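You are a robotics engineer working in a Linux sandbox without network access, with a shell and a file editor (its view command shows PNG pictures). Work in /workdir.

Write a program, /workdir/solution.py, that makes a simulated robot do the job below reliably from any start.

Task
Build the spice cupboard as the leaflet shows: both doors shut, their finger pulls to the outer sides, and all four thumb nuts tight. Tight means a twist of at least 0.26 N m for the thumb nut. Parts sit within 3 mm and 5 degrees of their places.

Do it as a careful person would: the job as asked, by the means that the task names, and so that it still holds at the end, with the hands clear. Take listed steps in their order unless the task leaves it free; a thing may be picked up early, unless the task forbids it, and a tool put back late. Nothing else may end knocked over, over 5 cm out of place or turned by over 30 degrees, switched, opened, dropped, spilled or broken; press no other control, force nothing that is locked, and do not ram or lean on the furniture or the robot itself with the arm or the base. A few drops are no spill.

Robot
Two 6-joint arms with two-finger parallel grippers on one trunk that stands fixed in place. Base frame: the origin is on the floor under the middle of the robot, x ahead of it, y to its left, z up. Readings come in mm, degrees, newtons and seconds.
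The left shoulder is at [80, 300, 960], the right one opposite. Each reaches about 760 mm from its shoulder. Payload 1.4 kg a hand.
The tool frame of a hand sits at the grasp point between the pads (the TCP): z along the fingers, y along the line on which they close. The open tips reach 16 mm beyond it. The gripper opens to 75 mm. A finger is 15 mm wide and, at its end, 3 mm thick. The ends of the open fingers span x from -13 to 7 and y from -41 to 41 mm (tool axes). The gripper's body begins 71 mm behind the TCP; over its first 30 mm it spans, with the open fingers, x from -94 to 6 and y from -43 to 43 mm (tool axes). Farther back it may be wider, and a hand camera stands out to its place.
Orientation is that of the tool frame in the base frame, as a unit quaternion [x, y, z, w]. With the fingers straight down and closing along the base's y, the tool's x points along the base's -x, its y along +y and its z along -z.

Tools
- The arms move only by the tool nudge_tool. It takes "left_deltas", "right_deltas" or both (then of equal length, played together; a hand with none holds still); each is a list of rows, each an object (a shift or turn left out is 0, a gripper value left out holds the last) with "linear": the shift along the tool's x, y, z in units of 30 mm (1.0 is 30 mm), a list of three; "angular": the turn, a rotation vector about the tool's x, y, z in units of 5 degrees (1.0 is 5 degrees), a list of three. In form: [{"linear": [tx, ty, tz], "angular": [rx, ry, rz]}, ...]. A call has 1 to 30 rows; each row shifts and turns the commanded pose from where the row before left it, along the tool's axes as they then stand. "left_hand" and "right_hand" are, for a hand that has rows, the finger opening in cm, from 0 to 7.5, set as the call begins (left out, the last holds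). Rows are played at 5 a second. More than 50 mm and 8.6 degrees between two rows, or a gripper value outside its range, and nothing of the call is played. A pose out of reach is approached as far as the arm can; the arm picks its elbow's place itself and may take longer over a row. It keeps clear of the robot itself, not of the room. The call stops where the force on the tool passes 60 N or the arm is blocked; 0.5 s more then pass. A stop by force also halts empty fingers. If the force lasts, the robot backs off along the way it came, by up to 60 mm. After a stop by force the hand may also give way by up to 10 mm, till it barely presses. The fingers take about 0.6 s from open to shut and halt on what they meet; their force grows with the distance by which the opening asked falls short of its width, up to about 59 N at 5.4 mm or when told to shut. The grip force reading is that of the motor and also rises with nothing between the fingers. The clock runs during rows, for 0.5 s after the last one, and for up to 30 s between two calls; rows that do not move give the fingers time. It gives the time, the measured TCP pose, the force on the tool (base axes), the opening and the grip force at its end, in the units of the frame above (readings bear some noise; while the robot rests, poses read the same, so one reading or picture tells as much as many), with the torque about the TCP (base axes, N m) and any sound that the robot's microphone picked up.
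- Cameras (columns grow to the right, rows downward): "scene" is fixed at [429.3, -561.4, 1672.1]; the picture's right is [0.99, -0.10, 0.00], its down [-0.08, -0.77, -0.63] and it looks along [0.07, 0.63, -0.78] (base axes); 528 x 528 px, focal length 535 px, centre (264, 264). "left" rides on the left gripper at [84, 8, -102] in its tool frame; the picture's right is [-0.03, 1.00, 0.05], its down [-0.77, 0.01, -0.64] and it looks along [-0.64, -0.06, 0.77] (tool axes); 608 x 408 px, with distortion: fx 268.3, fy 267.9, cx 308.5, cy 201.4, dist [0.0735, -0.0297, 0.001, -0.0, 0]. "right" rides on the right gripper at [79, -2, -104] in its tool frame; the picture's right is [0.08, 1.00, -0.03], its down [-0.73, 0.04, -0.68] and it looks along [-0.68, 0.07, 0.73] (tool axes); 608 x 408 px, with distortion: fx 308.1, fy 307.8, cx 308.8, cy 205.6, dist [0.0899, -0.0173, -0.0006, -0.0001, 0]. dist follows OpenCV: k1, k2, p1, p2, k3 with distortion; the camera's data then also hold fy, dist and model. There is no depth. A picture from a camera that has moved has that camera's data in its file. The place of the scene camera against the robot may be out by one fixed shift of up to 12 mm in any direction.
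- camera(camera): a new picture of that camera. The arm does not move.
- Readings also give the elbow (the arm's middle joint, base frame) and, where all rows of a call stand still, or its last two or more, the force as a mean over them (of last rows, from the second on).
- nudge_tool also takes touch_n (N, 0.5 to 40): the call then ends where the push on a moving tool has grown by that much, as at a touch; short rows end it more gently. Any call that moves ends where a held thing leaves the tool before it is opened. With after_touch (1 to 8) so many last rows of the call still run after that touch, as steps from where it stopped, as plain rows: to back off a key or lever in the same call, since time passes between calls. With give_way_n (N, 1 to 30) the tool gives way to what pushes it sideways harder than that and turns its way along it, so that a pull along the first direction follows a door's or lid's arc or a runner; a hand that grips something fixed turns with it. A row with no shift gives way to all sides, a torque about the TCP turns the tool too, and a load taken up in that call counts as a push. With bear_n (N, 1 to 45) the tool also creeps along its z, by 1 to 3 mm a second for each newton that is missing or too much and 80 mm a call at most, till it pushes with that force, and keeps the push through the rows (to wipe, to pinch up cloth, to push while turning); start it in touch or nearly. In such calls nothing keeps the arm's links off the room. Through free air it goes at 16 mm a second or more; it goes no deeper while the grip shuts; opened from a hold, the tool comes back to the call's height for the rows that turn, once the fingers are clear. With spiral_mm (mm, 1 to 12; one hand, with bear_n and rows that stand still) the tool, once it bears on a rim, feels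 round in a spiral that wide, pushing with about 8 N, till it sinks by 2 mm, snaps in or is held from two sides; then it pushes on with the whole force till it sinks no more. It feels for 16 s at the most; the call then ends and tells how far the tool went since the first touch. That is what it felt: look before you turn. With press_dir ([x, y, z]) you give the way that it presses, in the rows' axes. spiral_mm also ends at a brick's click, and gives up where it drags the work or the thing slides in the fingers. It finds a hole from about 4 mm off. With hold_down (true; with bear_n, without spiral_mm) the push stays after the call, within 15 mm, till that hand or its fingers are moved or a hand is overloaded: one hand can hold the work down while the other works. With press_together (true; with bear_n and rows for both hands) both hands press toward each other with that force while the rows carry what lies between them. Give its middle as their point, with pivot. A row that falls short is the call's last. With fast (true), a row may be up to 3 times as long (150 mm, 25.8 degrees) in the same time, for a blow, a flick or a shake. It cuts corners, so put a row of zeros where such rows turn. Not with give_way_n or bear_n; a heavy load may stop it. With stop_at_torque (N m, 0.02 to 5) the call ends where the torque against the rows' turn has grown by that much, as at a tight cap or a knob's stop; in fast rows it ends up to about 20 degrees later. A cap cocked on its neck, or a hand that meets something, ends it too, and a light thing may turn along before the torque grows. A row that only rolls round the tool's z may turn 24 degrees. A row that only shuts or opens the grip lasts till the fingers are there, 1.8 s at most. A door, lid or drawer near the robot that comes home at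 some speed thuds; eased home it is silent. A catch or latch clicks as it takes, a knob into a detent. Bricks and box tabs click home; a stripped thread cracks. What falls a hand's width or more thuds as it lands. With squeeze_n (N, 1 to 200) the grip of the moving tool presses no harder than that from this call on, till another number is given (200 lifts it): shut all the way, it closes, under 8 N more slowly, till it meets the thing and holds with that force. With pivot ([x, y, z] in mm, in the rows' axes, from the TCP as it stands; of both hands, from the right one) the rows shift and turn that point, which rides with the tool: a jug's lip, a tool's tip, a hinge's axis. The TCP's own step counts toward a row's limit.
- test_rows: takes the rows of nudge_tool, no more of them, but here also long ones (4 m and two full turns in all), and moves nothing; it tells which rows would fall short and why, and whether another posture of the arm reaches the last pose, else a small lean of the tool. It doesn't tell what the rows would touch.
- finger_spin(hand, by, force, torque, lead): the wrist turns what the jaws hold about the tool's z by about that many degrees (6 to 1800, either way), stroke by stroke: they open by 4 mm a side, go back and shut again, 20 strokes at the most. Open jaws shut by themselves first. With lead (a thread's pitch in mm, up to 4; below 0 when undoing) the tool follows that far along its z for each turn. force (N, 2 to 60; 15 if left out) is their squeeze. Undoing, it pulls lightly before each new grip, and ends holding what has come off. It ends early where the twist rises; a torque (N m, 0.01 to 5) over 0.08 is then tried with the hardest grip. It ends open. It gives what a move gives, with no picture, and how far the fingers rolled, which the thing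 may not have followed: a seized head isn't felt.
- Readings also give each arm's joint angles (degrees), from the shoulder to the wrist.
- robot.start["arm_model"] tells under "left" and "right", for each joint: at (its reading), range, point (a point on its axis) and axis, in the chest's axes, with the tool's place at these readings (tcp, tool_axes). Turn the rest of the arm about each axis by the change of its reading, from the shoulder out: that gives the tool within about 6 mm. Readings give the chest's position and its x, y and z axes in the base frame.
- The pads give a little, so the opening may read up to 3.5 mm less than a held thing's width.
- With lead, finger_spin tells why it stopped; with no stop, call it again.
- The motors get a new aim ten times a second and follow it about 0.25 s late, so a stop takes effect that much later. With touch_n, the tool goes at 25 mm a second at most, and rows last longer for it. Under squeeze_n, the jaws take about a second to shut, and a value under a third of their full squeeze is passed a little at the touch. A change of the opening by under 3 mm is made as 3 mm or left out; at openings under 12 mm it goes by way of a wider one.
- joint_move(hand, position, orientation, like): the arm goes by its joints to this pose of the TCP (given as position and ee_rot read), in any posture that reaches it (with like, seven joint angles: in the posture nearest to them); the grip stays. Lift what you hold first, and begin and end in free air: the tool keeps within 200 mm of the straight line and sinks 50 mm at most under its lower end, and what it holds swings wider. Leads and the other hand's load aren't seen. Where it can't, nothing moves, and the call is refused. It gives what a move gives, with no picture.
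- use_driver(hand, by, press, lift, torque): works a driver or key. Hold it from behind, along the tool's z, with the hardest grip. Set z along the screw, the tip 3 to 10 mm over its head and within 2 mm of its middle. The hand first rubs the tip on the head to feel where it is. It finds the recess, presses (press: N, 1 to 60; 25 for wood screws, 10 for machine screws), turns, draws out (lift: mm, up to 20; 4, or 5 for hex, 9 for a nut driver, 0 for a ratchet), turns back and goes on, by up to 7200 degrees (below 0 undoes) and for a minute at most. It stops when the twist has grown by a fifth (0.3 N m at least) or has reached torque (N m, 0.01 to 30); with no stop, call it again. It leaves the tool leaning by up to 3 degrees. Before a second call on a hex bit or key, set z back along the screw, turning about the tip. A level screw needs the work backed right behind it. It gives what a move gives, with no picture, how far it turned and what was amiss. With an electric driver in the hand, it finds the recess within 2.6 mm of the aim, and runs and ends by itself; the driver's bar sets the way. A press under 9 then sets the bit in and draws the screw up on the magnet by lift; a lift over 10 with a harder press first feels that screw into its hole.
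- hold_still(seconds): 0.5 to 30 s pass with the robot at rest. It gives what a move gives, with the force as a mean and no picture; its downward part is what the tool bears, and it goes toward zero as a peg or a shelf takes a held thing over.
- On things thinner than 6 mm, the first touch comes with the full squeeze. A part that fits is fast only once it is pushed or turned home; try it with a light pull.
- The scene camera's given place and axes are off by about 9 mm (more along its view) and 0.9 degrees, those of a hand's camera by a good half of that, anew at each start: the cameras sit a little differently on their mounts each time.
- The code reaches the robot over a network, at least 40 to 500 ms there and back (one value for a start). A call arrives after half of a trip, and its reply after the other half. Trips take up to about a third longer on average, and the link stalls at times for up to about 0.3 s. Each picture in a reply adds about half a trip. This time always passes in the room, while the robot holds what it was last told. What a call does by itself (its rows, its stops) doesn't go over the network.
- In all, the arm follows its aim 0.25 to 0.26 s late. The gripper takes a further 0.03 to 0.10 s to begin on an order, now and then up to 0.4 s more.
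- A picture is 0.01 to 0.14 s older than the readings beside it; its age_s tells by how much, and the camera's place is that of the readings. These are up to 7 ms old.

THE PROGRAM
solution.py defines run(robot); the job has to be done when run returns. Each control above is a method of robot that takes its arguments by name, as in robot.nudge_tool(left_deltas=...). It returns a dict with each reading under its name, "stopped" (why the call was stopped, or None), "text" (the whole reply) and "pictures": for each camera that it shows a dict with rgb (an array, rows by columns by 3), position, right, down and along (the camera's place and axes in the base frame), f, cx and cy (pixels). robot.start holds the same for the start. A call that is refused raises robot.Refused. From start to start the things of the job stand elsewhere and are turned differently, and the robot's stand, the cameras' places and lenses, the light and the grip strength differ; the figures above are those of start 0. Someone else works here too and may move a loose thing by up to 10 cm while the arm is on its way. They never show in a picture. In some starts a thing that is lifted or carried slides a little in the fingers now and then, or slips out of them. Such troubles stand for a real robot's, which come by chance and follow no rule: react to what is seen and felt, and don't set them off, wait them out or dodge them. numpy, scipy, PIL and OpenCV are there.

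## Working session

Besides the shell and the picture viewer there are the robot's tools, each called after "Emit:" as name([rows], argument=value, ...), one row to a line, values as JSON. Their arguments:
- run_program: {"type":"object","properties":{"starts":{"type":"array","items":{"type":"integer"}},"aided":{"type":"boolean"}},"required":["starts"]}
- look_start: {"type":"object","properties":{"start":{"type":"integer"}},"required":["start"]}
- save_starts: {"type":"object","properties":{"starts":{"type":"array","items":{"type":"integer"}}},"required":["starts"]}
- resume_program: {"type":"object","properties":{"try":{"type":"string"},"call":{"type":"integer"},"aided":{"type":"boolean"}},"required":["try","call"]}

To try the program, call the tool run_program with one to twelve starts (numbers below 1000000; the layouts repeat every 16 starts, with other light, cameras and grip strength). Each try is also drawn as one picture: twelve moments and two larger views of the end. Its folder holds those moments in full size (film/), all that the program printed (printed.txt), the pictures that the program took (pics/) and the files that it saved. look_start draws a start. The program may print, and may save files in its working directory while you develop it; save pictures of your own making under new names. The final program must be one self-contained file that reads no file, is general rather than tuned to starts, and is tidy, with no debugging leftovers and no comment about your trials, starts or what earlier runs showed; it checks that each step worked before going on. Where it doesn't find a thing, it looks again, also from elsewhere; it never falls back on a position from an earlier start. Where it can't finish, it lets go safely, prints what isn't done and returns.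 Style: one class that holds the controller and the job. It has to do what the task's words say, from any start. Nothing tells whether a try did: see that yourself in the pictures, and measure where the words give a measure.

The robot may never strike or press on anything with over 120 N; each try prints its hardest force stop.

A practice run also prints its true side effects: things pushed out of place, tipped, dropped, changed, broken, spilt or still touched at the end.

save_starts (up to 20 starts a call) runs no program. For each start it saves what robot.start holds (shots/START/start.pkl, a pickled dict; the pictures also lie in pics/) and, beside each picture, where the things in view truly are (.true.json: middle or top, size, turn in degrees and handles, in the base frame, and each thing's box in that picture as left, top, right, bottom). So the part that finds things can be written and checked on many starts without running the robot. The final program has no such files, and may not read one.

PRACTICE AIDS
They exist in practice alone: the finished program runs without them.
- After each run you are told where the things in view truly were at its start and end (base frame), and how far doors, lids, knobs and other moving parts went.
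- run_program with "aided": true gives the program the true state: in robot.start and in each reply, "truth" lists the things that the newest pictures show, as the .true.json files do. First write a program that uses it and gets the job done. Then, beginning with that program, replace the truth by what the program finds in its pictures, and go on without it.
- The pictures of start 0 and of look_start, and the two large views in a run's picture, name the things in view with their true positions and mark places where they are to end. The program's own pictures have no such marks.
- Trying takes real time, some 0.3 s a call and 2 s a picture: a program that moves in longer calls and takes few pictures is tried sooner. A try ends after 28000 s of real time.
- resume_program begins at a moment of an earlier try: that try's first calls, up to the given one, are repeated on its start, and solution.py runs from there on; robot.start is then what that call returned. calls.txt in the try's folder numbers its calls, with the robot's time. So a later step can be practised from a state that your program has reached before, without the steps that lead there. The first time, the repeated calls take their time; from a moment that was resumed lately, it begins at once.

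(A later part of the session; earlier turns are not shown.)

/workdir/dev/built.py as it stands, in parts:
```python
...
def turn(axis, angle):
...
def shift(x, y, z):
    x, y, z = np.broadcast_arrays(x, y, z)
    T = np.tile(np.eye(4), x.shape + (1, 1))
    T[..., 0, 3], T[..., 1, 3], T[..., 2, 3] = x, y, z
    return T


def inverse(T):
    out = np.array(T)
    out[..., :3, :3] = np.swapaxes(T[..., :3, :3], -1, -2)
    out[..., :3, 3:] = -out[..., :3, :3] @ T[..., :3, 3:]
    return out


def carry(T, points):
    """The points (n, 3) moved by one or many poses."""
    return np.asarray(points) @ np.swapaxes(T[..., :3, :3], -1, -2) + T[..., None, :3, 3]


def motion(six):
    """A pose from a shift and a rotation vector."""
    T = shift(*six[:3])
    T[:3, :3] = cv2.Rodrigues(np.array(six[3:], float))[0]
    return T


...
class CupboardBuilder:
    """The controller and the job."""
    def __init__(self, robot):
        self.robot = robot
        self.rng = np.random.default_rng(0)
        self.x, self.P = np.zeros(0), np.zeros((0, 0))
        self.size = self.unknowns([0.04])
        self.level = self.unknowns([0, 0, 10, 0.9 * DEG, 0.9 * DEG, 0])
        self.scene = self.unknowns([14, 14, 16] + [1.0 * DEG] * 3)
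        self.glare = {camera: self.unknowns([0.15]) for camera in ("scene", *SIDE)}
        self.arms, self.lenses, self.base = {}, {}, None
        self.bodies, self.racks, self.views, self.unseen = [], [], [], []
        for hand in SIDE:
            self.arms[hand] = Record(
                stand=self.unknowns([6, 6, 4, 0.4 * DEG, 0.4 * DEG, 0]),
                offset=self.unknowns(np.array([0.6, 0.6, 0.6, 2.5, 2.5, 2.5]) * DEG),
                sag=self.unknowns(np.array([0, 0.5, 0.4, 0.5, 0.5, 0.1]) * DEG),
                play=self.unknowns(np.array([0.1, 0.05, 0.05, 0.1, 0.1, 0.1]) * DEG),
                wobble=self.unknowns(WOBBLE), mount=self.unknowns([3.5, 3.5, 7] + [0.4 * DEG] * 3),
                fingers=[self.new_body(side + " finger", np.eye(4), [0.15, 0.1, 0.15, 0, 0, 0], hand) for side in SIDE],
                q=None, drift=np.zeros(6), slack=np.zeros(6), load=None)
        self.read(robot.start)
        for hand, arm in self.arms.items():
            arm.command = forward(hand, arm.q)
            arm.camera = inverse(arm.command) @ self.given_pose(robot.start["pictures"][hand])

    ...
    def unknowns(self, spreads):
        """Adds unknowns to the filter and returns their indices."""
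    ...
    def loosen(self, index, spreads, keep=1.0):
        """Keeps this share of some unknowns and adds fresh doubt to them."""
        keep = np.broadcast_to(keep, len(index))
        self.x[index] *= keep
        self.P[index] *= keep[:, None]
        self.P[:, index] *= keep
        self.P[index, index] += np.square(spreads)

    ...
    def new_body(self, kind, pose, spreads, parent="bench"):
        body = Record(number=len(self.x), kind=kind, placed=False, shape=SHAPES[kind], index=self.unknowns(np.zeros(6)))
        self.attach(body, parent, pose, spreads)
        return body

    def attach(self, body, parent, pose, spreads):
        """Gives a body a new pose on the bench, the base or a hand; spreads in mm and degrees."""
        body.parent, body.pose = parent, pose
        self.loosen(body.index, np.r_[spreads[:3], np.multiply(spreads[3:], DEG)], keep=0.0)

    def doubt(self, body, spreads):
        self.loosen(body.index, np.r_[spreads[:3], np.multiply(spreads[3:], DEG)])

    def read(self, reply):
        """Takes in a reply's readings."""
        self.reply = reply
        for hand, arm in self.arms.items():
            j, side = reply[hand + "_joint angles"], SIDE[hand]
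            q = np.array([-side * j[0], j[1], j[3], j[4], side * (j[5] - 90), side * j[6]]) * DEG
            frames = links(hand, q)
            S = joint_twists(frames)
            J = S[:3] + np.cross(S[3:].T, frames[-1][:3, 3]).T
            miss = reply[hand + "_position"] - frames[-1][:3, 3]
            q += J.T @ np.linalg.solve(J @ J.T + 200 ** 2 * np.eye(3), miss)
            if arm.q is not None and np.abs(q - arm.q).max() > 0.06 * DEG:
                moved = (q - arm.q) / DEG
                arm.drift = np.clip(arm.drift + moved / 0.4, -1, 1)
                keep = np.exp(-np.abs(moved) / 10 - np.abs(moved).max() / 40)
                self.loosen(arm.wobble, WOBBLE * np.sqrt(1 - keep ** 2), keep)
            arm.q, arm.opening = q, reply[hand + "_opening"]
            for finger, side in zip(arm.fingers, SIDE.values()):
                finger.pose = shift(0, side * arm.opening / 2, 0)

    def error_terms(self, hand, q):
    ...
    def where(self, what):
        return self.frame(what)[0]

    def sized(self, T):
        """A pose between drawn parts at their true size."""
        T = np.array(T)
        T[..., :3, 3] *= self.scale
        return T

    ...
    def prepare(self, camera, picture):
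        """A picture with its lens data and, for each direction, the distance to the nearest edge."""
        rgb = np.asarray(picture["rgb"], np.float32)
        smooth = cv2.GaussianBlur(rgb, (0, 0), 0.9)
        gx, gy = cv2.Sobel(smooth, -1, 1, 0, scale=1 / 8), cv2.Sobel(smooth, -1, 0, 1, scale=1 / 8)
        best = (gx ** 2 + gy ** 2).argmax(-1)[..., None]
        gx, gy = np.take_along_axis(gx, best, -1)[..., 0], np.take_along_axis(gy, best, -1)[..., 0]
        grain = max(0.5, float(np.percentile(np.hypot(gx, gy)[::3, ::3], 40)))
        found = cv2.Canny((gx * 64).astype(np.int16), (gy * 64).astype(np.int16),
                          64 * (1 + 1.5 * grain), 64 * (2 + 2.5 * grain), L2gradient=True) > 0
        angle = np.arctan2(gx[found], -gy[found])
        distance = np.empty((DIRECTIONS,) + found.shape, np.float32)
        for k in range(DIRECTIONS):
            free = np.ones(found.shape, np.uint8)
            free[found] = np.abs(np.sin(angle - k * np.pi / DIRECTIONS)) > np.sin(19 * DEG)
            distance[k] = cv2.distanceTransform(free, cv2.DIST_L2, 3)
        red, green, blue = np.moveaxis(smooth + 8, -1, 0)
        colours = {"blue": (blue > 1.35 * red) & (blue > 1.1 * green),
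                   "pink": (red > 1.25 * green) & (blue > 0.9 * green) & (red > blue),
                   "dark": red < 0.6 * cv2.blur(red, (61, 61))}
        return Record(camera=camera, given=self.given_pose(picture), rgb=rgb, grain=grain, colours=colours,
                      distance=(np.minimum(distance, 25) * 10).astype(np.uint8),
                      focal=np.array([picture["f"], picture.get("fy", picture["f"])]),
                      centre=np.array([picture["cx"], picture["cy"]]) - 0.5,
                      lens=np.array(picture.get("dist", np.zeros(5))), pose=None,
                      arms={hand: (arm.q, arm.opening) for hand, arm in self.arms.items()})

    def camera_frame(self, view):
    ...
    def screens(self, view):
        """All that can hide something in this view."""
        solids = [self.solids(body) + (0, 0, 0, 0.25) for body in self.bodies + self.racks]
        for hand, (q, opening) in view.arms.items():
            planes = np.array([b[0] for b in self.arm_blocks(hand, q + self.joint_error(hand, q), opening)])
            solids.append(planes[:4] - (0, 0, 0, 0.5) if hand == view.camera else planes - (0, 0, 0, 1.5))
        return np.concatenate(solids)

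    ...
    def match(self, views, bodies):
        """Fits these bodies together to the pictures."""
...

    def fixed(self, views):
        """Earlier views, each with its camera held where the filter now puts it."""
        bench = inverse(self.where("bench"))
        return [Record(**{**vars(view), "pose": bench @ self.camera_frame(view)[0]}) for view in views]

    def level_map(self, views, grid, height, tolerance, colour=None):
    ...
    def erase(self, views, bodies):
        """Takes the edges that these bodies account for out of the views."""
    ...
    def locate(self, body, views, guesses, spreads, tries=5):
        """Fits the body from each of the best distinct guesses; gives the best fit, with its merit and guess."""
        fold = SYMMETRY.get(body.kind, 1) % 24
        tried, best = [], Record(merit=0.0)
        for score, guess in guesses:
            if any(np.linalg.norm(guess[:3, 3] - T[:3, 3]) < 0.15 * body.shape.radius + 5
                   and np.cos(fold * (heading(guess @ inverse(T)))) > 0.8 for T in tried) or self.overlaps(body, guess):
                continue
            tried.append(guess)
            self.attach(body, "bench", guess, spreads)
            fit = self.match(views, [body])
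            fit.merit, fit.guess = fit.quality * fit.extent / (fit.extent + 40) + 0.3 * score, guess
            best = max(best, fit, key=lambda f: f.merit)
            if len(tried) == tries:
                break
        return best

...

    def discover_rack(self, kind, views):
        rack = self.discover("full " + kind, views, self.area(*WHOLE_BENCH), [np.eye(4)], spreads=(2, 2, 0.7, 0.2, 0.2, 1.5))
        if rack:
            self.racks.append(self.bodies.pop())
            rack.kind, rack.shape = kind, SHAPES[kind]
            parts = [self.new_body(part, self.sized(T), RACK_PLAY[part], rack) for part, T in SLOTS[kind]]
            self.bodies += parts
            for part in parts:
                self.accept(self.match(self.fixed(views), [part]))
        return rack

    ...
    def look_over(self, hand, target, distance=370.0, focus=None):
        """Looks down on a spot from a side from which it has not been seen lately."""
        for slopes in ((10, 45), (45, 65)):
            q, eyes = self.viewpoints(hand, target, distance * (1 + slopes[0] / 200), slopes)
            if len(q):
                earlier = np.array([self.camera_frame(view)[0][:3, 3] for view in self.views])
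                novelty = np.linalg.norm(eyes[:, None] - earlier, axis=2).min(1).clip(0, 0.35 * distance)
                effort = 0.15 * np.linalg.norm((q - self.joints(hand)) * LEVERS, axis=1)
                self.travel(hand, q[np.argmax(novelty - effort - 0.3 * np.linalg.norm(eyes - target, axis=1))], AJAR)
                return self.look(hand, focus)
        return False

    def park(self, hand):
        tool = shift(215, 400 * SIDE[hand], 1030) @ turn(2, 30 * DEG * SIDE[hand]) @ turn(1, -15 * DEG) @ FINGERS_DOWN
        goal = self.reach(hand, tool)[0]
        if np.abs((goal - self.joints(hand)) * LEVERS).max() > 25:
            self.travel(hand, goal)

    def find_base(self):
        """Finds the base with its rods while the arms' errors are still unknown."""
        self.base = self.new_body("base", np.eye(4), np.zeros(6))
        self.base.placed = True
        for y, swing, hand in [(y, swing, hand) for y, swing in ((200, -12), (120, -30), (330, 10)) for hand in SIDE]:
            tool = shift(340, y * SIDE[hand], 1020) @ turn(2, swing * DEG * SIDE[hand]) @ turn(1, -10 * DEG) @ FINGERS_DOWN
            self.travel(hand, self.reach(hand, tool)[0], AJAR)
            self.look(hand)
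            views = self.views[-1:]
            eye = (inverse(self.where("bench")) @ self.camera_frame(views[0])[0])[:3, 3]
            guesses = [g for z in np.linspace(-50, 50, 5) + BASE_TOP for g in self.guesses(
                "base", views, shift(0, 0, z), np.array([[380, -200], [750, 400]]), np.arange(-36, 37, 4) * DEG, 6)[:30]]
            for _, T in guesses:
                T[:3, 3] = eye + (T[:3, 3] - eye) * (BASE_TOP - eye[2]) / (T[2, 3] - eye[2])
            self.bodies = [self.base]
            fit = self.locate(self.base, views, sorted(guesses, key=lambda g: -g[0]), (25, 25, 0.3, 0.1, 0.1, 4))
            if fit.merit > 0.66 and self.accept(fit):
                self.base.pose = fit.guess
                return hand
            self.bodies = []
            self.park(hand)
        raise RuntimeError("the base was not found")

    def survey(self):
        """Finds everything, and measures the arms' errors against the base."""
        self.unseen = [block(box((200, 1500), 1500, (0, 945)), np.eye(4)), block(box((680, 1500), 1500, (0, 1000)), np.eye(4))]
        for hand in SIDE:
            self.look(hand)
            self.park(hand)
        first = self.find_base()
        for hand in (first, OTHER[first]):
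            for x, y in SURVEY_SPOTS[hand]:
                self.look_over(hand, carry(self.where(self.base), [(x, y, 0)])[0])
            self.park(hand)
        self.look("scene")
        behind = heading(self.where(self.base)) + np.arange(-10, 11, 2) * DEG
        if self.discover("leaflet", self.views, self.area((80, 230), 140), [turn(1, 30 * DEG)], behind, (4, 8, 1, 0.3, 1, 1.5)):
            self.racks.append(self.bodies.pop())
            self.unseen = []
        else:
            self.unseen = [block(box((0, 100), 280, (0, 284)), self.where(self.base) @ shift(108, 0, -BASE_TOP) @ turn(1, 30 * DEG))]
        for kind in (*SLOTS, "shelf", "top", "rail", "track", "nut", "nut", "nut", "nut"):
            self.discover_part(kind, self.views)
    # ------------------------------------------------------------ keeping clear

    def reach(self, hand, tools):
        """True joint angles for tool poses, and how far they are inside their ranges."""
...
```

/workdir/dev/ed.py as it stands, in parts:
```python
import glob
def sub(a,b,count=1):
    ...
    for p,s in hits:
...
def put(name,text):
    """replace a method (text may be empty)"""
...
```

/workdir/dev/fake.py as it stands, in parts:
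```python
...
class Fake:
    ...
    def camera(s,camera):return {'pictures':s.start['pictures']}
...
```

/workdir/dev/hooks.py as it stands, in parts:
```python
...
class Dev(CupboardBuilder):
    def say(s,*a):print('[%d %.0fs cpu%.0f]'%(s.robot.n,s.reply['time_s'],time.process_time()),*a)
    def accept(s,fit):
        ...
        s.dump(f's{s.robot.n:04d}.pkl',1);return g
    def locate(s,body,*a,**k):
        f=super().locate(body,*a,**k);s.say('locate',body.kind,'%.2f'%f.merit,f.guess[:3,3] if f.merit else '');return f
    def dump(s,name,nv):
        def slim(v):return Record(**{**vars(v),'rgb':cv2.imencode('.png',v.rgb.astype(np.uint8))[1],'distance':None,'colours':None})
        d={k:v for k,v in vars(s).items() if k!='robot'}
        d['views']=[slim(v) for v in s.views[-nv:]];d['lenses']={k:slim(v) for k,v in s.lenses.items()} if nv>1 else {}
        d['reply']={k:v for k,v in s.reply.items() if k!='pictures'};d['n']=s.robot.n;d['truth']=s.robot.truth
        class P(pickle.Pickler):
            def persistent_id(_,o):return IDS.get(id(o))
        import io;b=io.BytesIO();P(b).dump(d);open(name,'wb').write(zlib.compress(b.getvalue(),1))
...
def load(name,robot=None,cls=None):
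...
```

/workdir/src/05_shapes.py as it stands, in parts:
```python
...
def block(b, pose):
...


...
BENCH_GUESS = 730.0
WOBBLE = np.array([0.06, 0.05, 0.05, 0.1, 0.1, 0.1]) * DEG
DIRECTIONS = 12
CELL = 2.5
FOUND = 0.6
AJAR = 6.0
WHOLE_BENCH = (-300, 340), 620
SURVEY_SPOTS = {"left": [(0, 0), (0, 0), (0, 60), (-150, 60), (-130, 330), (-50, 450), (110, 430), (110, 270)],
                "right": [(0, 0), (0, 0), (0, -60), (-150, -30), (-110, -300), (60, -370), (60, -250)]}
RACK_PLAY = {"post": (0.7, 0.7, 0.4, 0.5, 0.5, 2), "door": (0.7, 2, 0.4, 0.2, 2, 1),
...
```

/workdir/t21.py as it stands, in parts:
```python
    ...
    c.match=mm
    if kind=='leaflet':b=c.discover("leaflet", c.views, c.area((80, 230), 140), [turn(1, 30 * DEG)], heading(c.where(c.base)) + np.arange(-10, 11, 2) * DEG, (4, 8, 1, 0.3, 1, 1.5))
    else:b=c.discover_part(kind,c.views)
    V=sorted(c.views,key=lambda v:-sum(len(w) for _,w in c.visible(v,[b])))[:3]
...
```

View /workdir/v/a.png

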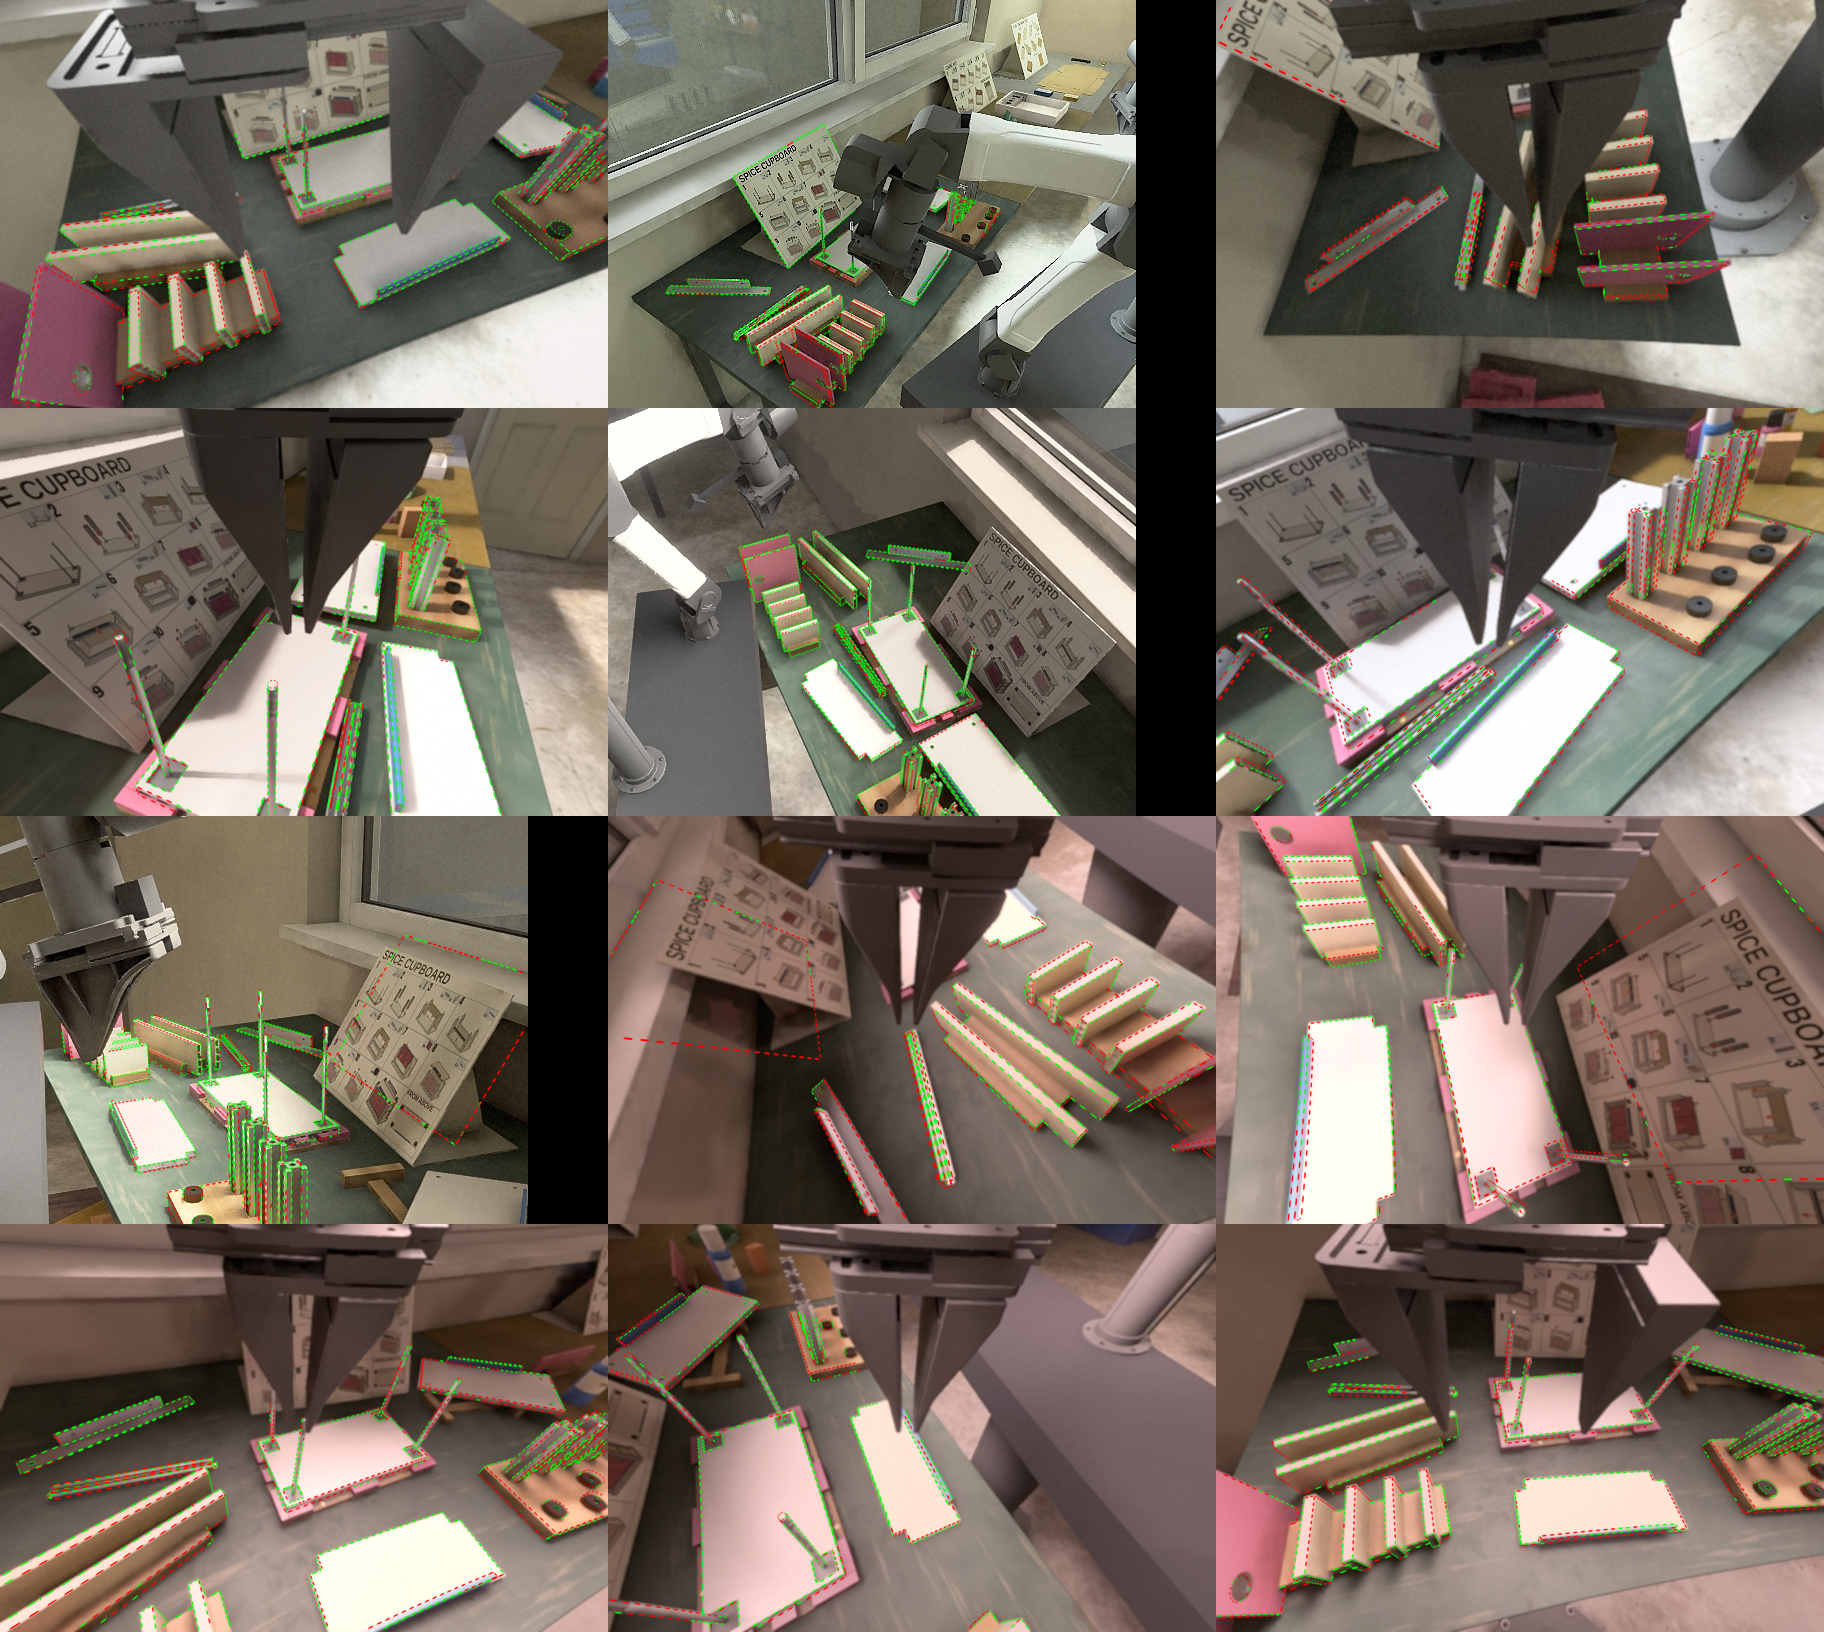

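```bash
cd /workdir && python3 -c "
import sys;sys.path.insert(0,'dev')
from hooks import *
for r in (57,53):
  for f in sorted(glob.glob(f'runs/011_start{r}/s0*.pkl'))[3:-1]:
    c=load(f);h=c.views[-1].camera;a=c.arms[h];print(f[-7:-4],h[0],(a.q/DEG).round(),a.drift,'w',c.x[a.wobble]/DEG)
  for h,a in c.arms.items():print('off',c.x[a.offset]/DEG,'sag',c.x[a.sag]/DEG,'play',c.x[a.play]/DEG,'\nmount',c.x[a.mount]*[1,1,1,57,57,57],'stand',c.x[a.stand]*[1,1,1,57,57,57],c.scale,c.x[c.glare[h]])
"
```

```text
008 l [-19.  20.  83.  59. -14.  65.] [ 0.78  1.   -1.   -1.   -1.    1.  ] w [-0.01  0.01  0.   -0.03  0.03 -0.06]
010 l [-27.  28.  65.  72.  -5. 109.] [-1.  1. -1.  1.  1.  1.] w [0.01 0.01 0.01 0.03 0.02 0.02]
012 l [-44.  13.  88.  67.  19.  51.] [-1. -1.  1. -1.  1. -1.] w [ 0.01  0.01  0.01  0.01 -0.01  0.01]
014 l [-35.  10.  89.  78.   2. -70.] [ 1. -1.  1.  1. -1. -1.] w [ 0.01 -0.03 -0.03 -0.04  0.02  0.01]
016 l [ -7.  -1. 106.  78.  16. -58.] [ 1. -1.  1.  1.  1.  1.] w [-0.03 -0.02 -0.02 -0.03 -0.07 -0.03]
018 l [ 23. -12. 113.  62.  12. -64.] [ 1. -1.  1. -1. -1. -1.] w [ 0.02  0.   -0.   -0.03  0.05 -0.01]
020 l [ 25.  12.  94.  52.   1. -87.] [ 1.  1. -1. -1. -1. -1.] w [-0.01 -0.02 -0.01  0.03 -0.13  0.06]
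022 l [  10.    7.   98.   51.   -2. -107.] [-1. -1.  1. -1. -1. -1.] w [-0.   -0.01 -0.    0.02 -0.06  0.01]
025 r [ 22.  21.  82.  63.  23. -25.] [ 1.  1. -1. -1.  1. -1.] w [-0. -0. -0.  0. -0. -0.]
027 r [26. 18. 83. 60. 11. 57.] [ 1. -1.  1. -1. -1.  1.] w [-0.03  0.04  0.01 -0.01  0.   -0.02]
029 r [ 30.  23.  67.  71.  -1. 105.] [ 1.  1. -1.  1. -1.  1.] w [ 0.01  0.02  0.   -0.07  0.02  0.02]
031 r [44. 27. 69. 80. -2. 95.] [ 1.  1.  1.  1. -1. -1.] w [ 0.    0.01 -0.   -0.05  0.01  0.01]
033 r [ 17.  13.  90.  74. -13.  52.] [-1. -1.  1. -1. -1. -1.] w [-0.03  0.01  0.01  0.01 -0.06 -0.01]
035 r [ 4. 26. 74. 61. -9. 89.] [-1.  1. -1. -1.  1.  1.] w [0.01 0.   0.01 0.04 0.01 0.01]
037 r [ 13.  30.  61.  71.  -6. 111.] [ 1.  1. -1.  1.  1.  1.] w [ 0.02 -0.01 -0.02 -0.07  0.06 -0.05]
off [ 0.82 -0.2   0.22  0.88 -3.39 -3.29] sag [0.   0.42 0.31 0.31 0.58 0.  ] play [ 0.11 -0.    0.    0.1  -0.03  0.07] 
mount [  0.56  -1.9  -12.51  -0.39   0.11   0.07] stand [ 3.76  2.9  -0.87  0.33  0.01  0.  ] 0.9441635345772864 [0.29]
off [-0.29  0.1   0.28 -0.45  0.39 -1.5 ] sag [ 0.   -0.26  0.07  0.11 -0.12  0.  ] play [-0.14  0.    0.    0.02  0.01  0.02] 
mount [ 3.92 -0.92  0.97 -0.63 -0.03 -0.24] stand [-2.38 -2.86  0.57 -0.26 -0.04  0.  ] 0.9441635345772864 [0.1]
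008 l [-23.  20.  81.  72.  13. -75.] [-1.  1. -1. -1.  1. -1.] w [-0.01  0.01  0.   -0.   -0.04  0.03]
010 l [  4.  11.  88.  71. -15. -54.] [ 1. -1.  1. -1. -1.  1.] w [-0.02 -0.    0.01  0.03 -0.02  0.01]
012 l [  12.   12.   87.   72.  -13. -105.] [ 1.   0.6 -1.   1.   1.  -1. ] w [-0.02  0.    0.01  0.03 -0.06  0.03]
014 l [ 12. -18. 114.  78. -14. -82.] [ 1. -1.  1.  1. -1.  1.] w [ 0.   -0.02 -0.   -0.01  0.02  0.04]
016 l [ 29. -21. 119.  71.   7. -13.] [ 1. -1.  1. -1.  1.  1.] w [-0.    0.01  0.    0.03 -0.03 -0.01]
018 l [ 47.  11.  90.  67.   8. -83.] [ 1.  1. -1. -1.  1. -1.] w [-0.01  0.    0.01  0.06 -0.03 -0.02]
020 l [  41.   22.   79.   56.    2. -104.] [-1.  1. -1. -1. -1. -1.] w [-0.02 -0.    0.01  0.11 -0.08  0.01]
022 l [  25.   28.   66.   70.    1. -109.] [-1.  1. -1.  1. -1. -1.] w [-0.02 -0.01 -0.01 -0.03 -0.08  0.02]
025 r [39. 24. 77. 49.  9. 89.] [ 1.  1. -1. -1.  1.  1.] w [-0.  0.  0.  0.  0. -0.]
027 r [ 56.  25.  76.  50. -12.  46.] [ 1.  1. -1.  1. -1. -1.] w [0.02 0.01 0.01 0.04 0.02 0.04]
029 r [ 45.  27.  71.  53.   6. -62.] [-1.  1. -1.  1.  1. -1.] w [ 0.02  0.01  0.02  0.09 -0.04  0.02]
031 r [ 63.  25.  70.  64.  -4. -88.] [ 1. -1. -1.  1. -1. -1.] w [ 0.03  0.03  0.02  0.06 -0.03  0.05]
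033 r [ 48.  16.  81.  77. -21. -13.] [-1. -1.  1.  1. -1.  1.] w [ 0.03 -0.01 -0.02 -0.04 -0.03  0.04]
035 r [ 37.  18.  88.  52. -31.  32.] [-1.  1.  1. -1. -1.  1.] w [ 0.02 -0.01 -0.01 -0.03  0.04 -0.01]
037 r [27. 28. 69. 58. -6. 70.] [-1.  1. -1.  1.  1.  1.] w [-0.05  0.02  0.02  0.02 -0.16  0.04]
off [ 0.19 -0.35 -0.03  1.98  1.6   0.91] sag [0.   0.81 0.08 0.58 0.58 0.  ] play [ 0.07 -0.   -0.    0.    0.02  0.09] 
mount [ 1.52 -1.17  2.71 -0.85  0.52  0.39] stand [ 1.36 -0.19 -1.7   0.31 -0.14  0.  ] 1.0108339594563505 [0.24]
off [-0.39  0.55 -0.05  1.3   2.05  0.47] sag [0.   0.52 0.01 0.15 0.46 0.  ] play [ 0.11  0.   -0.    0.    0.    0.09] 
mount [ 0.14 -1.25  7.21 -0.09 -0.37  0.57] stand [ 1.89 -1.18  1.05 -0.24  0.    0.  ] 1.0108339594563505 [0.36]
```

```bash
cd /workdir && cat > t22.py <<'E'
import sys;sys.path.insert(0,'dev')
from hooks import *
for r in sys.argv[1:]:
    c=load(glob.glob(f'runs/011_start{r}/c0*.pkl')[0]);c0=CupboardBuilder(Record(start=survey(0)[0]));n0=len(c0.x)
    S=[load(f) for f in sorted(glob.glob(f'runs/011_start{r}/s0*.pkl'))]
    V=[(v,s.arms[v.camera].drift) for v,s in zip(c.views,S) if v.camera!='scene']
    def setv(v,d):
        a=c.arms[v.camera];a.drift=d;a.q,a.opening=v.arms[v.camera];c.loosen(a.wobble,WOBBLE,0)
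        for finger, side in zip(a.fingers, SIDE.values()):finger.pose = shift(0, side * a.opening / 2, 0)
        return a
    def check():
        out=[]
        for v,d in V:
            a=setv(v,d);P=c.P.copy();c.loosen(a.mount,[2,2,2,.01,.01,.01]);f=c.match([v],c.bodies);c.P=P
            e=f.outlines[0];out.append('%.1f'%np.sqrt(((e.A@(f.x-c.x))**2).sum(1).mean()))
        print(r,'px',*out,c.scale)
    check()
    for it in range(2):
        c.P[:]=0;c.P[:n0,:n0]=c0.P/4
        for b in c.bodies:c.doubt(b,[3,3,.3,.1,.1,1] if b is c.base else [2,2,.7,.5,.5,1])
        Q=[]
        for v,d in V:
            a=setv(v,d);c.accept(c.match([v],a.fingers));f=c.match([v],c.bodies);c.accept(f);Q.append('%.2f'%f.quality)
        print(*Q);check()
    for h,a in c.arms.items():print('off',c.x[a.offset]/DEG,'sag',c.x[a.sag]/DEG,'play',c.x[a.play]/DEG,'\nmount',c.x[a.mount]*[1,1,1,57,57,57],'stand',c.x[a.stand]*[1,1,1,57,57,57],c.x[c.glare[h]])
E
python3 t22.py 57 53
```

```text
57 px 0.7 2.9 1.9 1.0 0.5 1.6 0.4 1.7 1.9 0.9 1.6 1.9 1.7 1.5 1.3 3.5 0.9 2.6 0.9446177657757356
0.76 0.85 0.77 0.77 0.91 0.78 0.80 0.79 0.86 0.85 0.86 0.86 0.93 0.85 0.93 0.85 0.87 0.92
57 px 0.5 1.0 0.7 0.2 0.5 0.5 0.5 0.5 0.6 0.3 0.4 0.4 1.7 1.1 1.0 1.9 0.3 0.7 0.9433125581452141
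0.78 0.86 0.78 0.81 0.91 0.79 0.78 0.79 0.86 0.88 0.83 0.88 0.93 0.86 0.94 0.85 0.88 0.92
57 px 0.6 0.7 0.6 0.2 0.6 0.2 0.5 0.5 0.5 0.3 0.2 0.5 1.1 0.7 0.9 1.3 0.6 0.4 0.9414089722644841
off [ 0.61 -0.27  0.39  0.84 -3.54 -3.29] sag [0.   0.44 0.42 0.37 0.79 0.  ] play [ 0.15 -0.    0.    0.11  0.05  0.06] 
mount [  0.52  -1.81 -12.05  -0.36   0.12   0.05] stand [ 7.57  1.28 -0.94  0.34  0.24  0.  ] [0.41]
off [-0.25  0.76  0.44 -1.04  0.78 -1.75] sag [0.   0.2  0.07 0.33 0.27 0.  ] play [0.1  0.01 0.   0.02 0.06 0.02] 
mount [ 3.64 -1.17  0.66 -0.73  0.1  -0.32] stand [-2.69 -5.1   1.29 -0.28 -0.52  0.  ] [0.07]
53 px 0.8 3.2 0.4 0.4 0.6 0.5 0.8 0.5 0.7 1.3 1.0 1.0 0.5 1.2 1.4 0.6 1.8 2.3 1.0108422961708243
0.87 0.59 0.80 0.85 0.84 0.81 0.77 0.89 0.85 0.86 0.88 0.76 0.79 0.74 0.78 0.74 0.70 0.68
53 px 0.6 0.9 0.5 0.2 0.2 0.2 0.7 0.5 0.4 0.6 1.0 1.2 0.1 0.8 0.7 0.6 0.4 0.3 1.0101787449004545
0.85 0.58 0.81 0.86 0.83 0.82 0.78 0.90 0.88 0.86 0.87 0.76 0.80 0.74 0.78 0.73 0.71 0.69
53 px 0.6 0.6 0.5 0.3 0.3 0.3 0.7 0.5 0.2 0.6 1.1 1.0 0.3 0.7 0.9 0.6 0.3 0.4 1.010974609795129
off [ 0.02 -0.1  -0.15  1.96  1.66  0.88] sag [0.   0.84 0.   0.5  0.75 0.  ] play [ 0.1  -0.   -0.    0.01  0.04  0.05] 
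mount [ 1.47 -1.28  2.58 -0.91  0.55  0.39] stand [ 0.55  1.28 -0.24  0.17 -0.13  0.  ] [0.23]
off [-0.47  0.55  0.05  1.71  2.35  0.36] sag [0.   0.12 0.06 0.37 0.45 0.  ] play [ 0.14  0.    0.   -0.02  0.01  0.08] 
mount [ 0.26 -1.22  7.17 -0.12 -0.43  0.54] stand [ 3.56  1.26 -0.03 -0.25 -0.23  0.  ] [0.43]
```

```bash
cd /workdir && python3 - <<'E'
import sys;sys.path.insert(0,'dev')
from ed import *
sub("""sag=self.unknowns(np.array([0, 0.5, 0.4, 0.5, 0.5, 0.1]) * DEG),
                play=self.unknowns(np.array([0.1, 0.05, 0.05, 0.1, 0.1, 0.1]) * DEG),
""","""sag=self.unknowns(0.8 * SAG), play=self.unknowns(np.minimum(PLAY * 2, 0.06 * DEG)),
""")
sub("""        self.read(robot.start)
        for hand, arm in self.arms.items():
""","""        self.first_doubt = np.sqrt(np.diag(self.P))
        self.read(robot.start)
        for hand, arm in self.arms.items():
            self.x[arm.sag], self.x[arm.play] = SAG, PLAY
""")
sub("WOBBLE = np","SAG = np.array([0, 0.45, 0.25, 0.4, 0.5, 0]) * DEG\nPLAY = np.array([0.11, 0, 0, 0.04, 0.04, 0.05]) * DEG\nWOBBLE = np")
sub("""            arm.q, arm.opening = q, reply[hand + "_opening"]
            for finger, side in zip(arm.fingers, SIDE.values()):
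                finger.pose = shift(0, side * arm.opening / 2, 0)
""","""            self.set_posture(hand, q, reply[hand + "_opening"], arm.drift)

    def set_posture(self, hand, q, opening, drift):
        arm = self.arms[hand]
        arm.q, arm.opening, arm.drift = q, opening, drift
        for finger, side in zip(arm.fingers, SIDE.values()):
            finger.pose = shift(0, side * opening / 2, 0)

    def postures(self):
        return {hand: (arm.q, arm.opening, arm.drift) for hand, arm in self.arms.items()}
""")
sub("""pose=None,
                      arms={hand: (arm.q, arm.opening) for hand, arm in self.arms.items()})""","pose=None, arms=self.postures())")
sub("for hand, (q, opening) in view.arms.items():","for hand, (q, opening, _) in view.arms.items():")
put('fixed','''
    def fixed(self, views):
        """Earlier views, each with its camera held where it was found to be."""
        return [Record(**{**vars(view), "pose": view.place}) for view in views]
''')
put('look','''
    def register(self, view, focus=None):
        """Fits the known parts to a view. Tells whether it bears out the part in focus."""
        arm = self.arms.get(view.camera)
        if arm and arm.opening > 2 and not arm.load:
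            self.accept(self.match([view], arm.fingers))
        others = [body for body in self.bodies if body is not focus]
        if others:
            self.accept(self.match([view], others))
        seen = bool(focus) and self.accept(self.match([view], [focus]))
        view.place = inverse(self.where("bench")) @ self.camera_frame(view)[0]
        return seen

    def look(self, camera, focus=None):
        self.lenses[camera] = self.prepare(camera, self.robot.camera(camera=camera)["pictures"][camera])
        self.views = self.views[-23:] + [self.lenses[camera]]
        return self.register(self.views[-1], focus)

    def recalibrate(self):
        """Goes through all views again, starting from what is known by now."""
        now = self.postures()
        self.P[:] = 0
        self.loosen(np.arange(len(self.first_doubt)), self.first_doubt / 2)
        for body in self.bodies:
            self.doubt(body, (3, 3, 0.3, 0.1, 0.1, 1) if body is self.base else (2, 2, 0.7, 0.5, 0.5, 1))
        for view in self.views:
            for hand, posture in view.arms.items():
                self.set_posture(hand, *posture)
                self.loosen(self.arms[hand].wobble, WOBBLE, keep=0.0)
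            self.register(view)
        for hand, posture in now.items():
            self.set_posture(hand, *posture)
''')
put('discover','''
    def take_in(self, kind, views, guesses, spreads, tries=5):
        """Adds a thing to what is known, if one of the guesses fits."""
        body = self.new_body(kind, np.eye(4), spreads)
        self.bodies.append(body)
        fit = self.locate(body, views, guesses, spreads, tries)
        if fit.merit < FOUND:
            self.bodies.remove(body)
            self.x, self.P = self.x[:-6], self.P[:-6, :-6]
            return None
        self.attach(body, "bench", fit.guess @ motion(fit.x[body.index]), np.multiply(spreads, 0.5))
        return body
''')
put('discover_rack','')
put('discover_part','''
    def discover(self, kind, views, area=None):
        """Looks for one more thing of this kind in these views."""
        views = self.fixed(views)
        self.erase(views, self.bodies + self.racks)
        name = "full " + kind if kind in SLOTS else kind
        height, spreads = RESTING.get(kind, RESTING["flat"])
        area = self.area(*REGIONS.get(kind, WHOLE_BENCH)) if area is None else area
        yaws = np.arange(0, 2 * np.pi / SYMMETRY.get(kind, 1), 6 / SHAPES[kind].radius)
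        guesses = self.guesses(name, views, shift(0, 0, height * self.scale), area, yaws, 1 + spreads[0])
        body = self.take_in(name, views, guesses, spreads)
        if body and kind in SLOTS:
            self.racks.append(self.bodies.pop())
            body.kind, body.shape = kind, SHAPES[kind]
            parts = [self.new_body(part, self.sized(T), RACK_PLAY[part], body) for part, T in SLOTS[kind]]
            self.bodies += parts
            for part in parts:
                self.accept(self.match(views, [part]))
        return body

    def find_leaflet(self):
        foot = inverse(self.where("bench")) @ self.where(self.base) @ shift(0, 0, -BASE_TOP)
        guesses = [(0.3, foot @ shift(x, y, 0) @ turn(1, 30 * DEG)) for x in (118, 162) for y in (-70, -25, 25, 70)]
        if self.take_in("leaflet", self.fixed(self.views), guesses, (14, 18, 1, 0.3, 0.5, 3), len(guesses)):
            self.racks.append(self.bodies.pop())
        else:
            self.unseen.append(block(box((-10, 100), 290, (0, 284)), self.where("bench") @ guesses[0][1] @ shift(0, 70, 0)))
''')
sub("earlier = np.array([self.camera_frame(view)[0][:3, 3] for view in self.views])","""earlier = carry(self.where("bench"), [view.place[:3, 3] for view in self.views])""")
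put('survey','''
    def survey(self):
        """Finds everything, and measures the arms' errors against the base."""
        self.unseen = [block(box((200, 1500), 1500, (0, 945)), np.eye(4)), block(box((680, 1500), 1500, (0, 1000)), np.eye(4))]
        for hand in SIDE:
            self.look(hand)
            self.park(hand)
        first = self.find_base()
        for hand in (first, OTHER[first]):
            for x, y in SURVEY_SPOTS[hand]:
                self.look_over(hand, carry(self.where(self.base), [(x, y, 0)])[0])
            self.park(hand)
        self.look("scene")
        self.unseen = []
        self.recalibrate()
        self.recalibrate()
        self.find_leaflet()
        missing = [*SLOTS, "shelf", "top", "rail"]
        missing = [kind for kind in missing if not self.discover(kind, self.views)]
        self.recalibrate()
        for kind in missing + ["track"] + 4 * ["nut"]:
            self.discover(kind, self.views)
''')
sub("WHOLE_BENCH = (-300, 340), 620","""WHOLE_BENCH = (-300, 340), 620
REGIONS = {"nut": ((-280, 50), (-520, -120))}
RESTING = {"flat": (0, (2, 4, 0.7, 0.3, 0.3, 1.5)), "top": (18, (5, 5, 6, 3, 3, 3)), "nut": (RACK_TOP, (1.5, 1.5, 0.7, 0.3, 0.3, 0))}""")
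E
cat > t23.py <<'E'
import sys;sys.path.insert(0,'dev')
from hooks import *
for r in sys.argv[1:]:
    S=[load(f) for f in sorted(glob.glob(f'runs/011_start{r}/s0*.pkl'))];c=S[-1]
    for s in S:s.views[0].arms=s.postures();s.views[0].place=np.eye(4)
    c.views=[s.views[0] for s in S];c.first_doubt=CupboardBuilder(Record(start=survey(0)[0])).first_doubt
    c.look=c.park=c.look_over=lambda *a:0;c.find_base=lambda:'left';L=[];c.say=lambda *a:L.append(a[1][-9:]+' '+a[2]);t=time.time()
    c.survey();print(r,*L,'%.0fs'%(time.time()-t),sep=';')
E
(python3 t23.py 48 49 & python3 t23.py 53 57; wait)
```

```text
53;leaflet 0.63;lank rack 0.88;long rack 0.92;post rack 0.60;shelf 0.94;top 0.90;rail 0.85;track 0.59;nut 1.03;nut 1.02;nut 0.96;nut 0.93;32s
57;leaflet 0.39;lank rack 0.67;long rack 0.90;post rack 0.67;shelf 0.76;top 0.50;rail 0.91;top 0.68;track 0.57;nut 1.10;nut 1.03;nut 1.00;nut 0.38;35s
48;leaflet 0.68;lank rack 0.58;long rack 0.75;post rack 0.81;shelf 1.03;top 0.94;rail 0.85;lank rack 1.01;track 0.70;nut 1.12;nut 1.02;nut 0.97;nut 0.90;35s
49;leaflet 0.71;lank rack 0.97;long rack 0.84;post rack 0.56;shelf 0.72;top 0.71;rail 0.63;post rack 0.85;track 0.76;nut 1.02;nut 1.02;nut 0.98;nut 0.83;34s
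```

```bash
cd /workdir && cat >> t23.py <<'E'
    c.dump(f'v/sv{r}.pkl',30) if not [vars(c).pop(k) for k in('look','park','look_over','find_base','say')][:0] else 0
E
python3 - <<'E'
s=open('/workdir/dev/hooks.py').read()
s=s.replace("""s.say('locate',body.kind,'%.2f'%f.merit,f.guess[:3,3] if f.merit else '');return f""","""s.say('locate',body.kind,'%.2f'%f.merit,f.guess[:3,3] if f.merit else '')
        if os.environ.get('PV') and f.merit:print(body.kind,*['%s%d/%d'%(e.view.camera[0],100*(e.length@(abs(e.offset)<.8))/e.length.sum(),e.length.sum()/100) for e in f.outlines])
        return f""")
open('/workdir/dev/hooks.py','w').write(s)
E
(PV=1 python3 t23.py 53 >v/o1 & PV=1 python3 t23.py 57 >v/o2; wait); cat v/o1 v/o2 | grep -v '^nut'
```

```text
leaflet l99/2 r0/0 l63/8 l67/3 l67/7 l81/7 l61/4 l86/4 l66/5 r59/3 r56/5 r45/10 r51/6 r38/1 r11/3 r15/10 s33/9
full plank rack l63/6 l89/5 l89/11 l52/4 l77/29 l93/24 l38/16 l66/18 r89/0 r95/3 s86/11
full long rack l80/13 l86/3 l100/0 l96/7 l92/9 l70/16 l92/15 r73/4 r78/3 r62/1 s92/5
full post rack l66/0 r5/16 l83/23 l81/20 l89/0 l100/0 r28/4 r54/15 r54/28 r52/30 r49/26 r29/25 s66/17
shelf l63/10 l85/6 l98/7 l97/7 l87/5 l97/6 l68/5 l81/5 l26/1 l52/3 r90/9 r85/11 r58/4 r70/10 r61/10 r61/5 r37/5 s95/6
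top l96/3 r3/2 l81/9 l100/2 l100/3 l96/2 l97/2 r84/1 r51/11 r81/3 r78/6 r67/10 r56/11 s85/9
rail l56/4 l56/2 l51/0 l87/2 l24/5 l95/12 r68/4 r73/4 r62/6 r64/2 r46/1 s90/4
track l86/0 l30/1 r45/7 r54/9
53;leaflet 0.63;lank rack 0.88;long rack 0.92;post rack 0.60;shelf 0.94;top 0.90;rail 0.85;track 0.59;nut 1.03;nut 1.02;nut 0.96;nut 0.93;31s
leaflet l20/1 r24/3 l33/3 l34/7 l14/7 l36/5 l36/2 l26/3 l12/9 r27/6 r36/4 r63/2 r19/4 r42/5 r30/8 s42/11
full plank rack l16/17 r74/0 l50/3 l33/1 l81/12 l48/4 l32/1 l62/14 l30/21 l41/23 l65/20 r98/12 r100/0 r98/9 r46/0 s88/5
full long rack l79/10 r91/5 l47/14 l84/11 l74/3 l86/12 l82/12 l12/6 l85/12 l88/14 r100/5 r91/3 r94/2 r96/10 s90/6
full post rack l46/15 r89/26 l66/19 l20/6 l70/6 l18/2 l100/0 r96/0 r87/12 r83/0 r33/20 r34/40 r56/33 s90/33
shelf l26/8 r72/12 l33/8 l93/3 l46/11 l87/3 l77/8 l52/0 l40/7 l68/6 l49/1 r80/10 r98/6 r78/9 r48/7 r22/3 r81/1 s74/5
top l31/6 r52/1 l54/7 l26/4 l51/7 l63/7 r72/3 r33/7 r24/8 r16/3 s26/5
rail l71/2 r68/5 l82/9 l68/2 l72/7 l62/10 l45/4 l87/5 l77/8 r75/6 r91/1 r80/5 r58/2 s87/4
top l80/6 r55/2 l68/7 l68/5 l81/6 l60/7 r70/3 r51/7 r33/8 r25/3 s47/7
track l42/6 r62/6 l32/13 l42/14 l43/9 l31/14 l32/3 l52/7 l47/15 r54/8 r55/2 r50/6 r34/0 s54/3
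57;leaflet 0.39;lank rack 0.67;long rack 0.90;post rack 0.67;shelf 0.76;top 0.50;rail 0.91;top 0.68;track 0.57;nut 1.10;nut 1.03;nut 1.00;nut 0.38;36s
```

```bash
cd /workdir && python3 - <<'E'
import sys;sys.path.insert(0,'dev')
from ed import *
put('take_in','''
    def take_in(self, kind, views, guesses, spreads, tries=4):
        """Adds a thing to what is known, if the views, each by itself, bear out one of the guesses."""
        body = self.new_body(kind, np.eye(4), spreads)
        self.bodies.append(body)
        best = Record(merit=FOUND, pose=None)
        for fit in self.locate(body, views, guesses, spreads, tries)[:2]:
            self.attach(body, "bench", fit.guess @ motion(fit.x[body.index]), np.minimum(spreads, (1.2, 1.2, 1.2, 0.5, 0.5, 0.4)))
            single = [self.match([e.view], [body]) for e in sorted(fit.outlines, key=lambda e: -e.length.sum())[:6]]
            merit = sum(f.quality * f.extent for f in single) / (100 + sum(f.extent for f in single))
            self.note(kind, fit.merit, merit, body.pose)
            best = max(best, Record(merit=(merit + fit.merit) / 2, pose=body.pose), key=lambda f: f.merit)
        if best.pose is None:
            self.bodies.remove(body)
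            self.x, self.P = self.x[:-6], self.P[:-6, :-6]
            return None
        self.attach(body, "bench", best.pose, np.multiply(spreads, 0.5))
        return body

    def note(self, *a):
        pass
''')
sub("gives the best fit, with its merit and guess.","gives the fits, the best first.")
sub("tried, best = [], Record(merit=0.0)","tried, fits = [], []")
sub("""            best = max(best, fit, key=lambda f: f.merit)
            if len(tried) == tries:
                break
        return best""","""            fits += [fit] if fit.extent else []
            if len(tried) == tries:
                break
        return sorted(fits, key=lambda f: -f.merit)""")
sub("""            fit = self.locate(self.base, views, sorted(guesses, key=lambda g: -g[0]), (25, 25, 0.3, 0.1, 0.1, 4))
            if fit.merit > 0.66 and self.accept(fit):
                self.base.pose = fit.guess""","""            fits = self.locate(self.base, views, sorted(guesses, key=lambda g: -g[0]), (25, 25, 0.3, 0.1, 0.1, 4))
            if fits and fits[0].merit > 0.66 and self.accept(fits[0]):
                self.base.pose = fits[0].guess""")
sub("""        self.find_leaflet()
        missing = [*SLOTS, "shelf", "top", "rail"]
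        missing = [kind for kind in missing if not self.discover(kind, self.views)]
        self.recalibrate()
        for kind in missing + ["track"] + 4 * ["nut"]:
""","""        missing = [kind for kind in (*SLOTS, "shelf") if not self.discover(kind, self.views)]
        self.recalibrate()
        self.recalibrate()
        self.find_leaflet()
        for kind in missing + ["top", "rail", "track"] + 4 * ["nut"]:
""")
sub("FOUND = 0.6","FOUND = 0.58")
s=open('dev/hooks.py').read()
i=s.index('    def locate');j=s.index('    def dump')
s=s[:i]+"    def note(s,k,a,b,T):s.say('locate',k,'%.2f/%.2f'%(a,b),T[:3,3].round())\n"+s[j:]
open('dev/hooks.py','w').write(s)
E
sed -i 's/a\[1\]\[-9:\]/a[1].replace("full ","")[:4]/' t23.py
(python3 t23.py 48 49 & python3 t23.py 53 57; wait)
```

```text
53;plan 0.87/0.94;plan 0.63/0.68;long 0.91/0.89;long 0.75/0.75;post 0.58/0.81;post 0.51/0.69;shel 0.94/0.90;shel 0.72/0.73;leaf 0.60/0.65;leaf 0.59/0.67;top 0.98/0.79;top 0.78/0.64;rail 0.91/0.78;rail 0.66/0.62;trac 0.79/0.72;trac 0.54/0.54;nut 1.02/0.74;nut 0.91/0.77;nut 0.91/0.77;nut 0.78/0.56;nut 0.79/0.57;nut 0.73/0.66;nut 0.79/0.56;nut 0.38/0.21;34s
57;plan 0.67/0.91;plan 0.49/0.69;long 0.89/0.87;long 0.75/0.74;post 0.67/0.87;post 0.56/0.71;shel 0.76/0.85;shel 0.54/0.60;leaf 0.36/0.39;leaf 0.36/0.33;top 0.95/0.84;top 0.66/0.61;rail 0.95/0.73;rail 0.70/0.63;trac 0.68/0.57;trac 0.46/0.47;nut 1.11/0.76;nut 1.05/0.73;nut 1.05/0.73;nut 1.01/0.72;nut 1.01/0.72;nut 0.32/0.14;nut 0.40/0.20;nut 0.31/0.19;35s
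48;plan 0.56/0.92;plan 0.45/0.63;long 0.75/0.86;long 0.63/0.67;post 0.81/0.85;post 0.68/0.69;shel 1.03/0.91;shel 0.71/0.69;leaf 0.78/0.93;leaf 0.75/0.87;top 1.04/0.88;top 0.77/0.64;rail 0.99/0.84;rail 0.56/0.50;trac 0.64/0.55;trac 0.63/0.54;nut 1.10/0.81;nut 1.02/0.78;nut 1.02/0.78;nut 0.98/0.72;nut 0.99/0.71;nut 0.89/0.64;nut 0.89/0.64;nut 0.32/0.15;34s
49;plan 0.97/0.94;plan 0.73/0.66;long 0.84/0.92;long 0.52/0.52;post 0.61/0.78;post 0.53/0.68;shel 0.71/0.84;shel 0.53/0.64;leaf 0.87/0.93;leaf 0.83/0.92;top 1.03/0.91;top 0.65/0.66;rail 1.03/0.88;rail 0.72/0.71;trac 0.78/0.75;trac 0.58/0.51;nut 1.05/0.73;nut 1.03/0.77;nut 1.02/0.74;nut 0.99/0.77;nut 1.05/0.73;nut 0.81/0.73;nut 0.81/0.73;nut 0.44/0.28;35s
```

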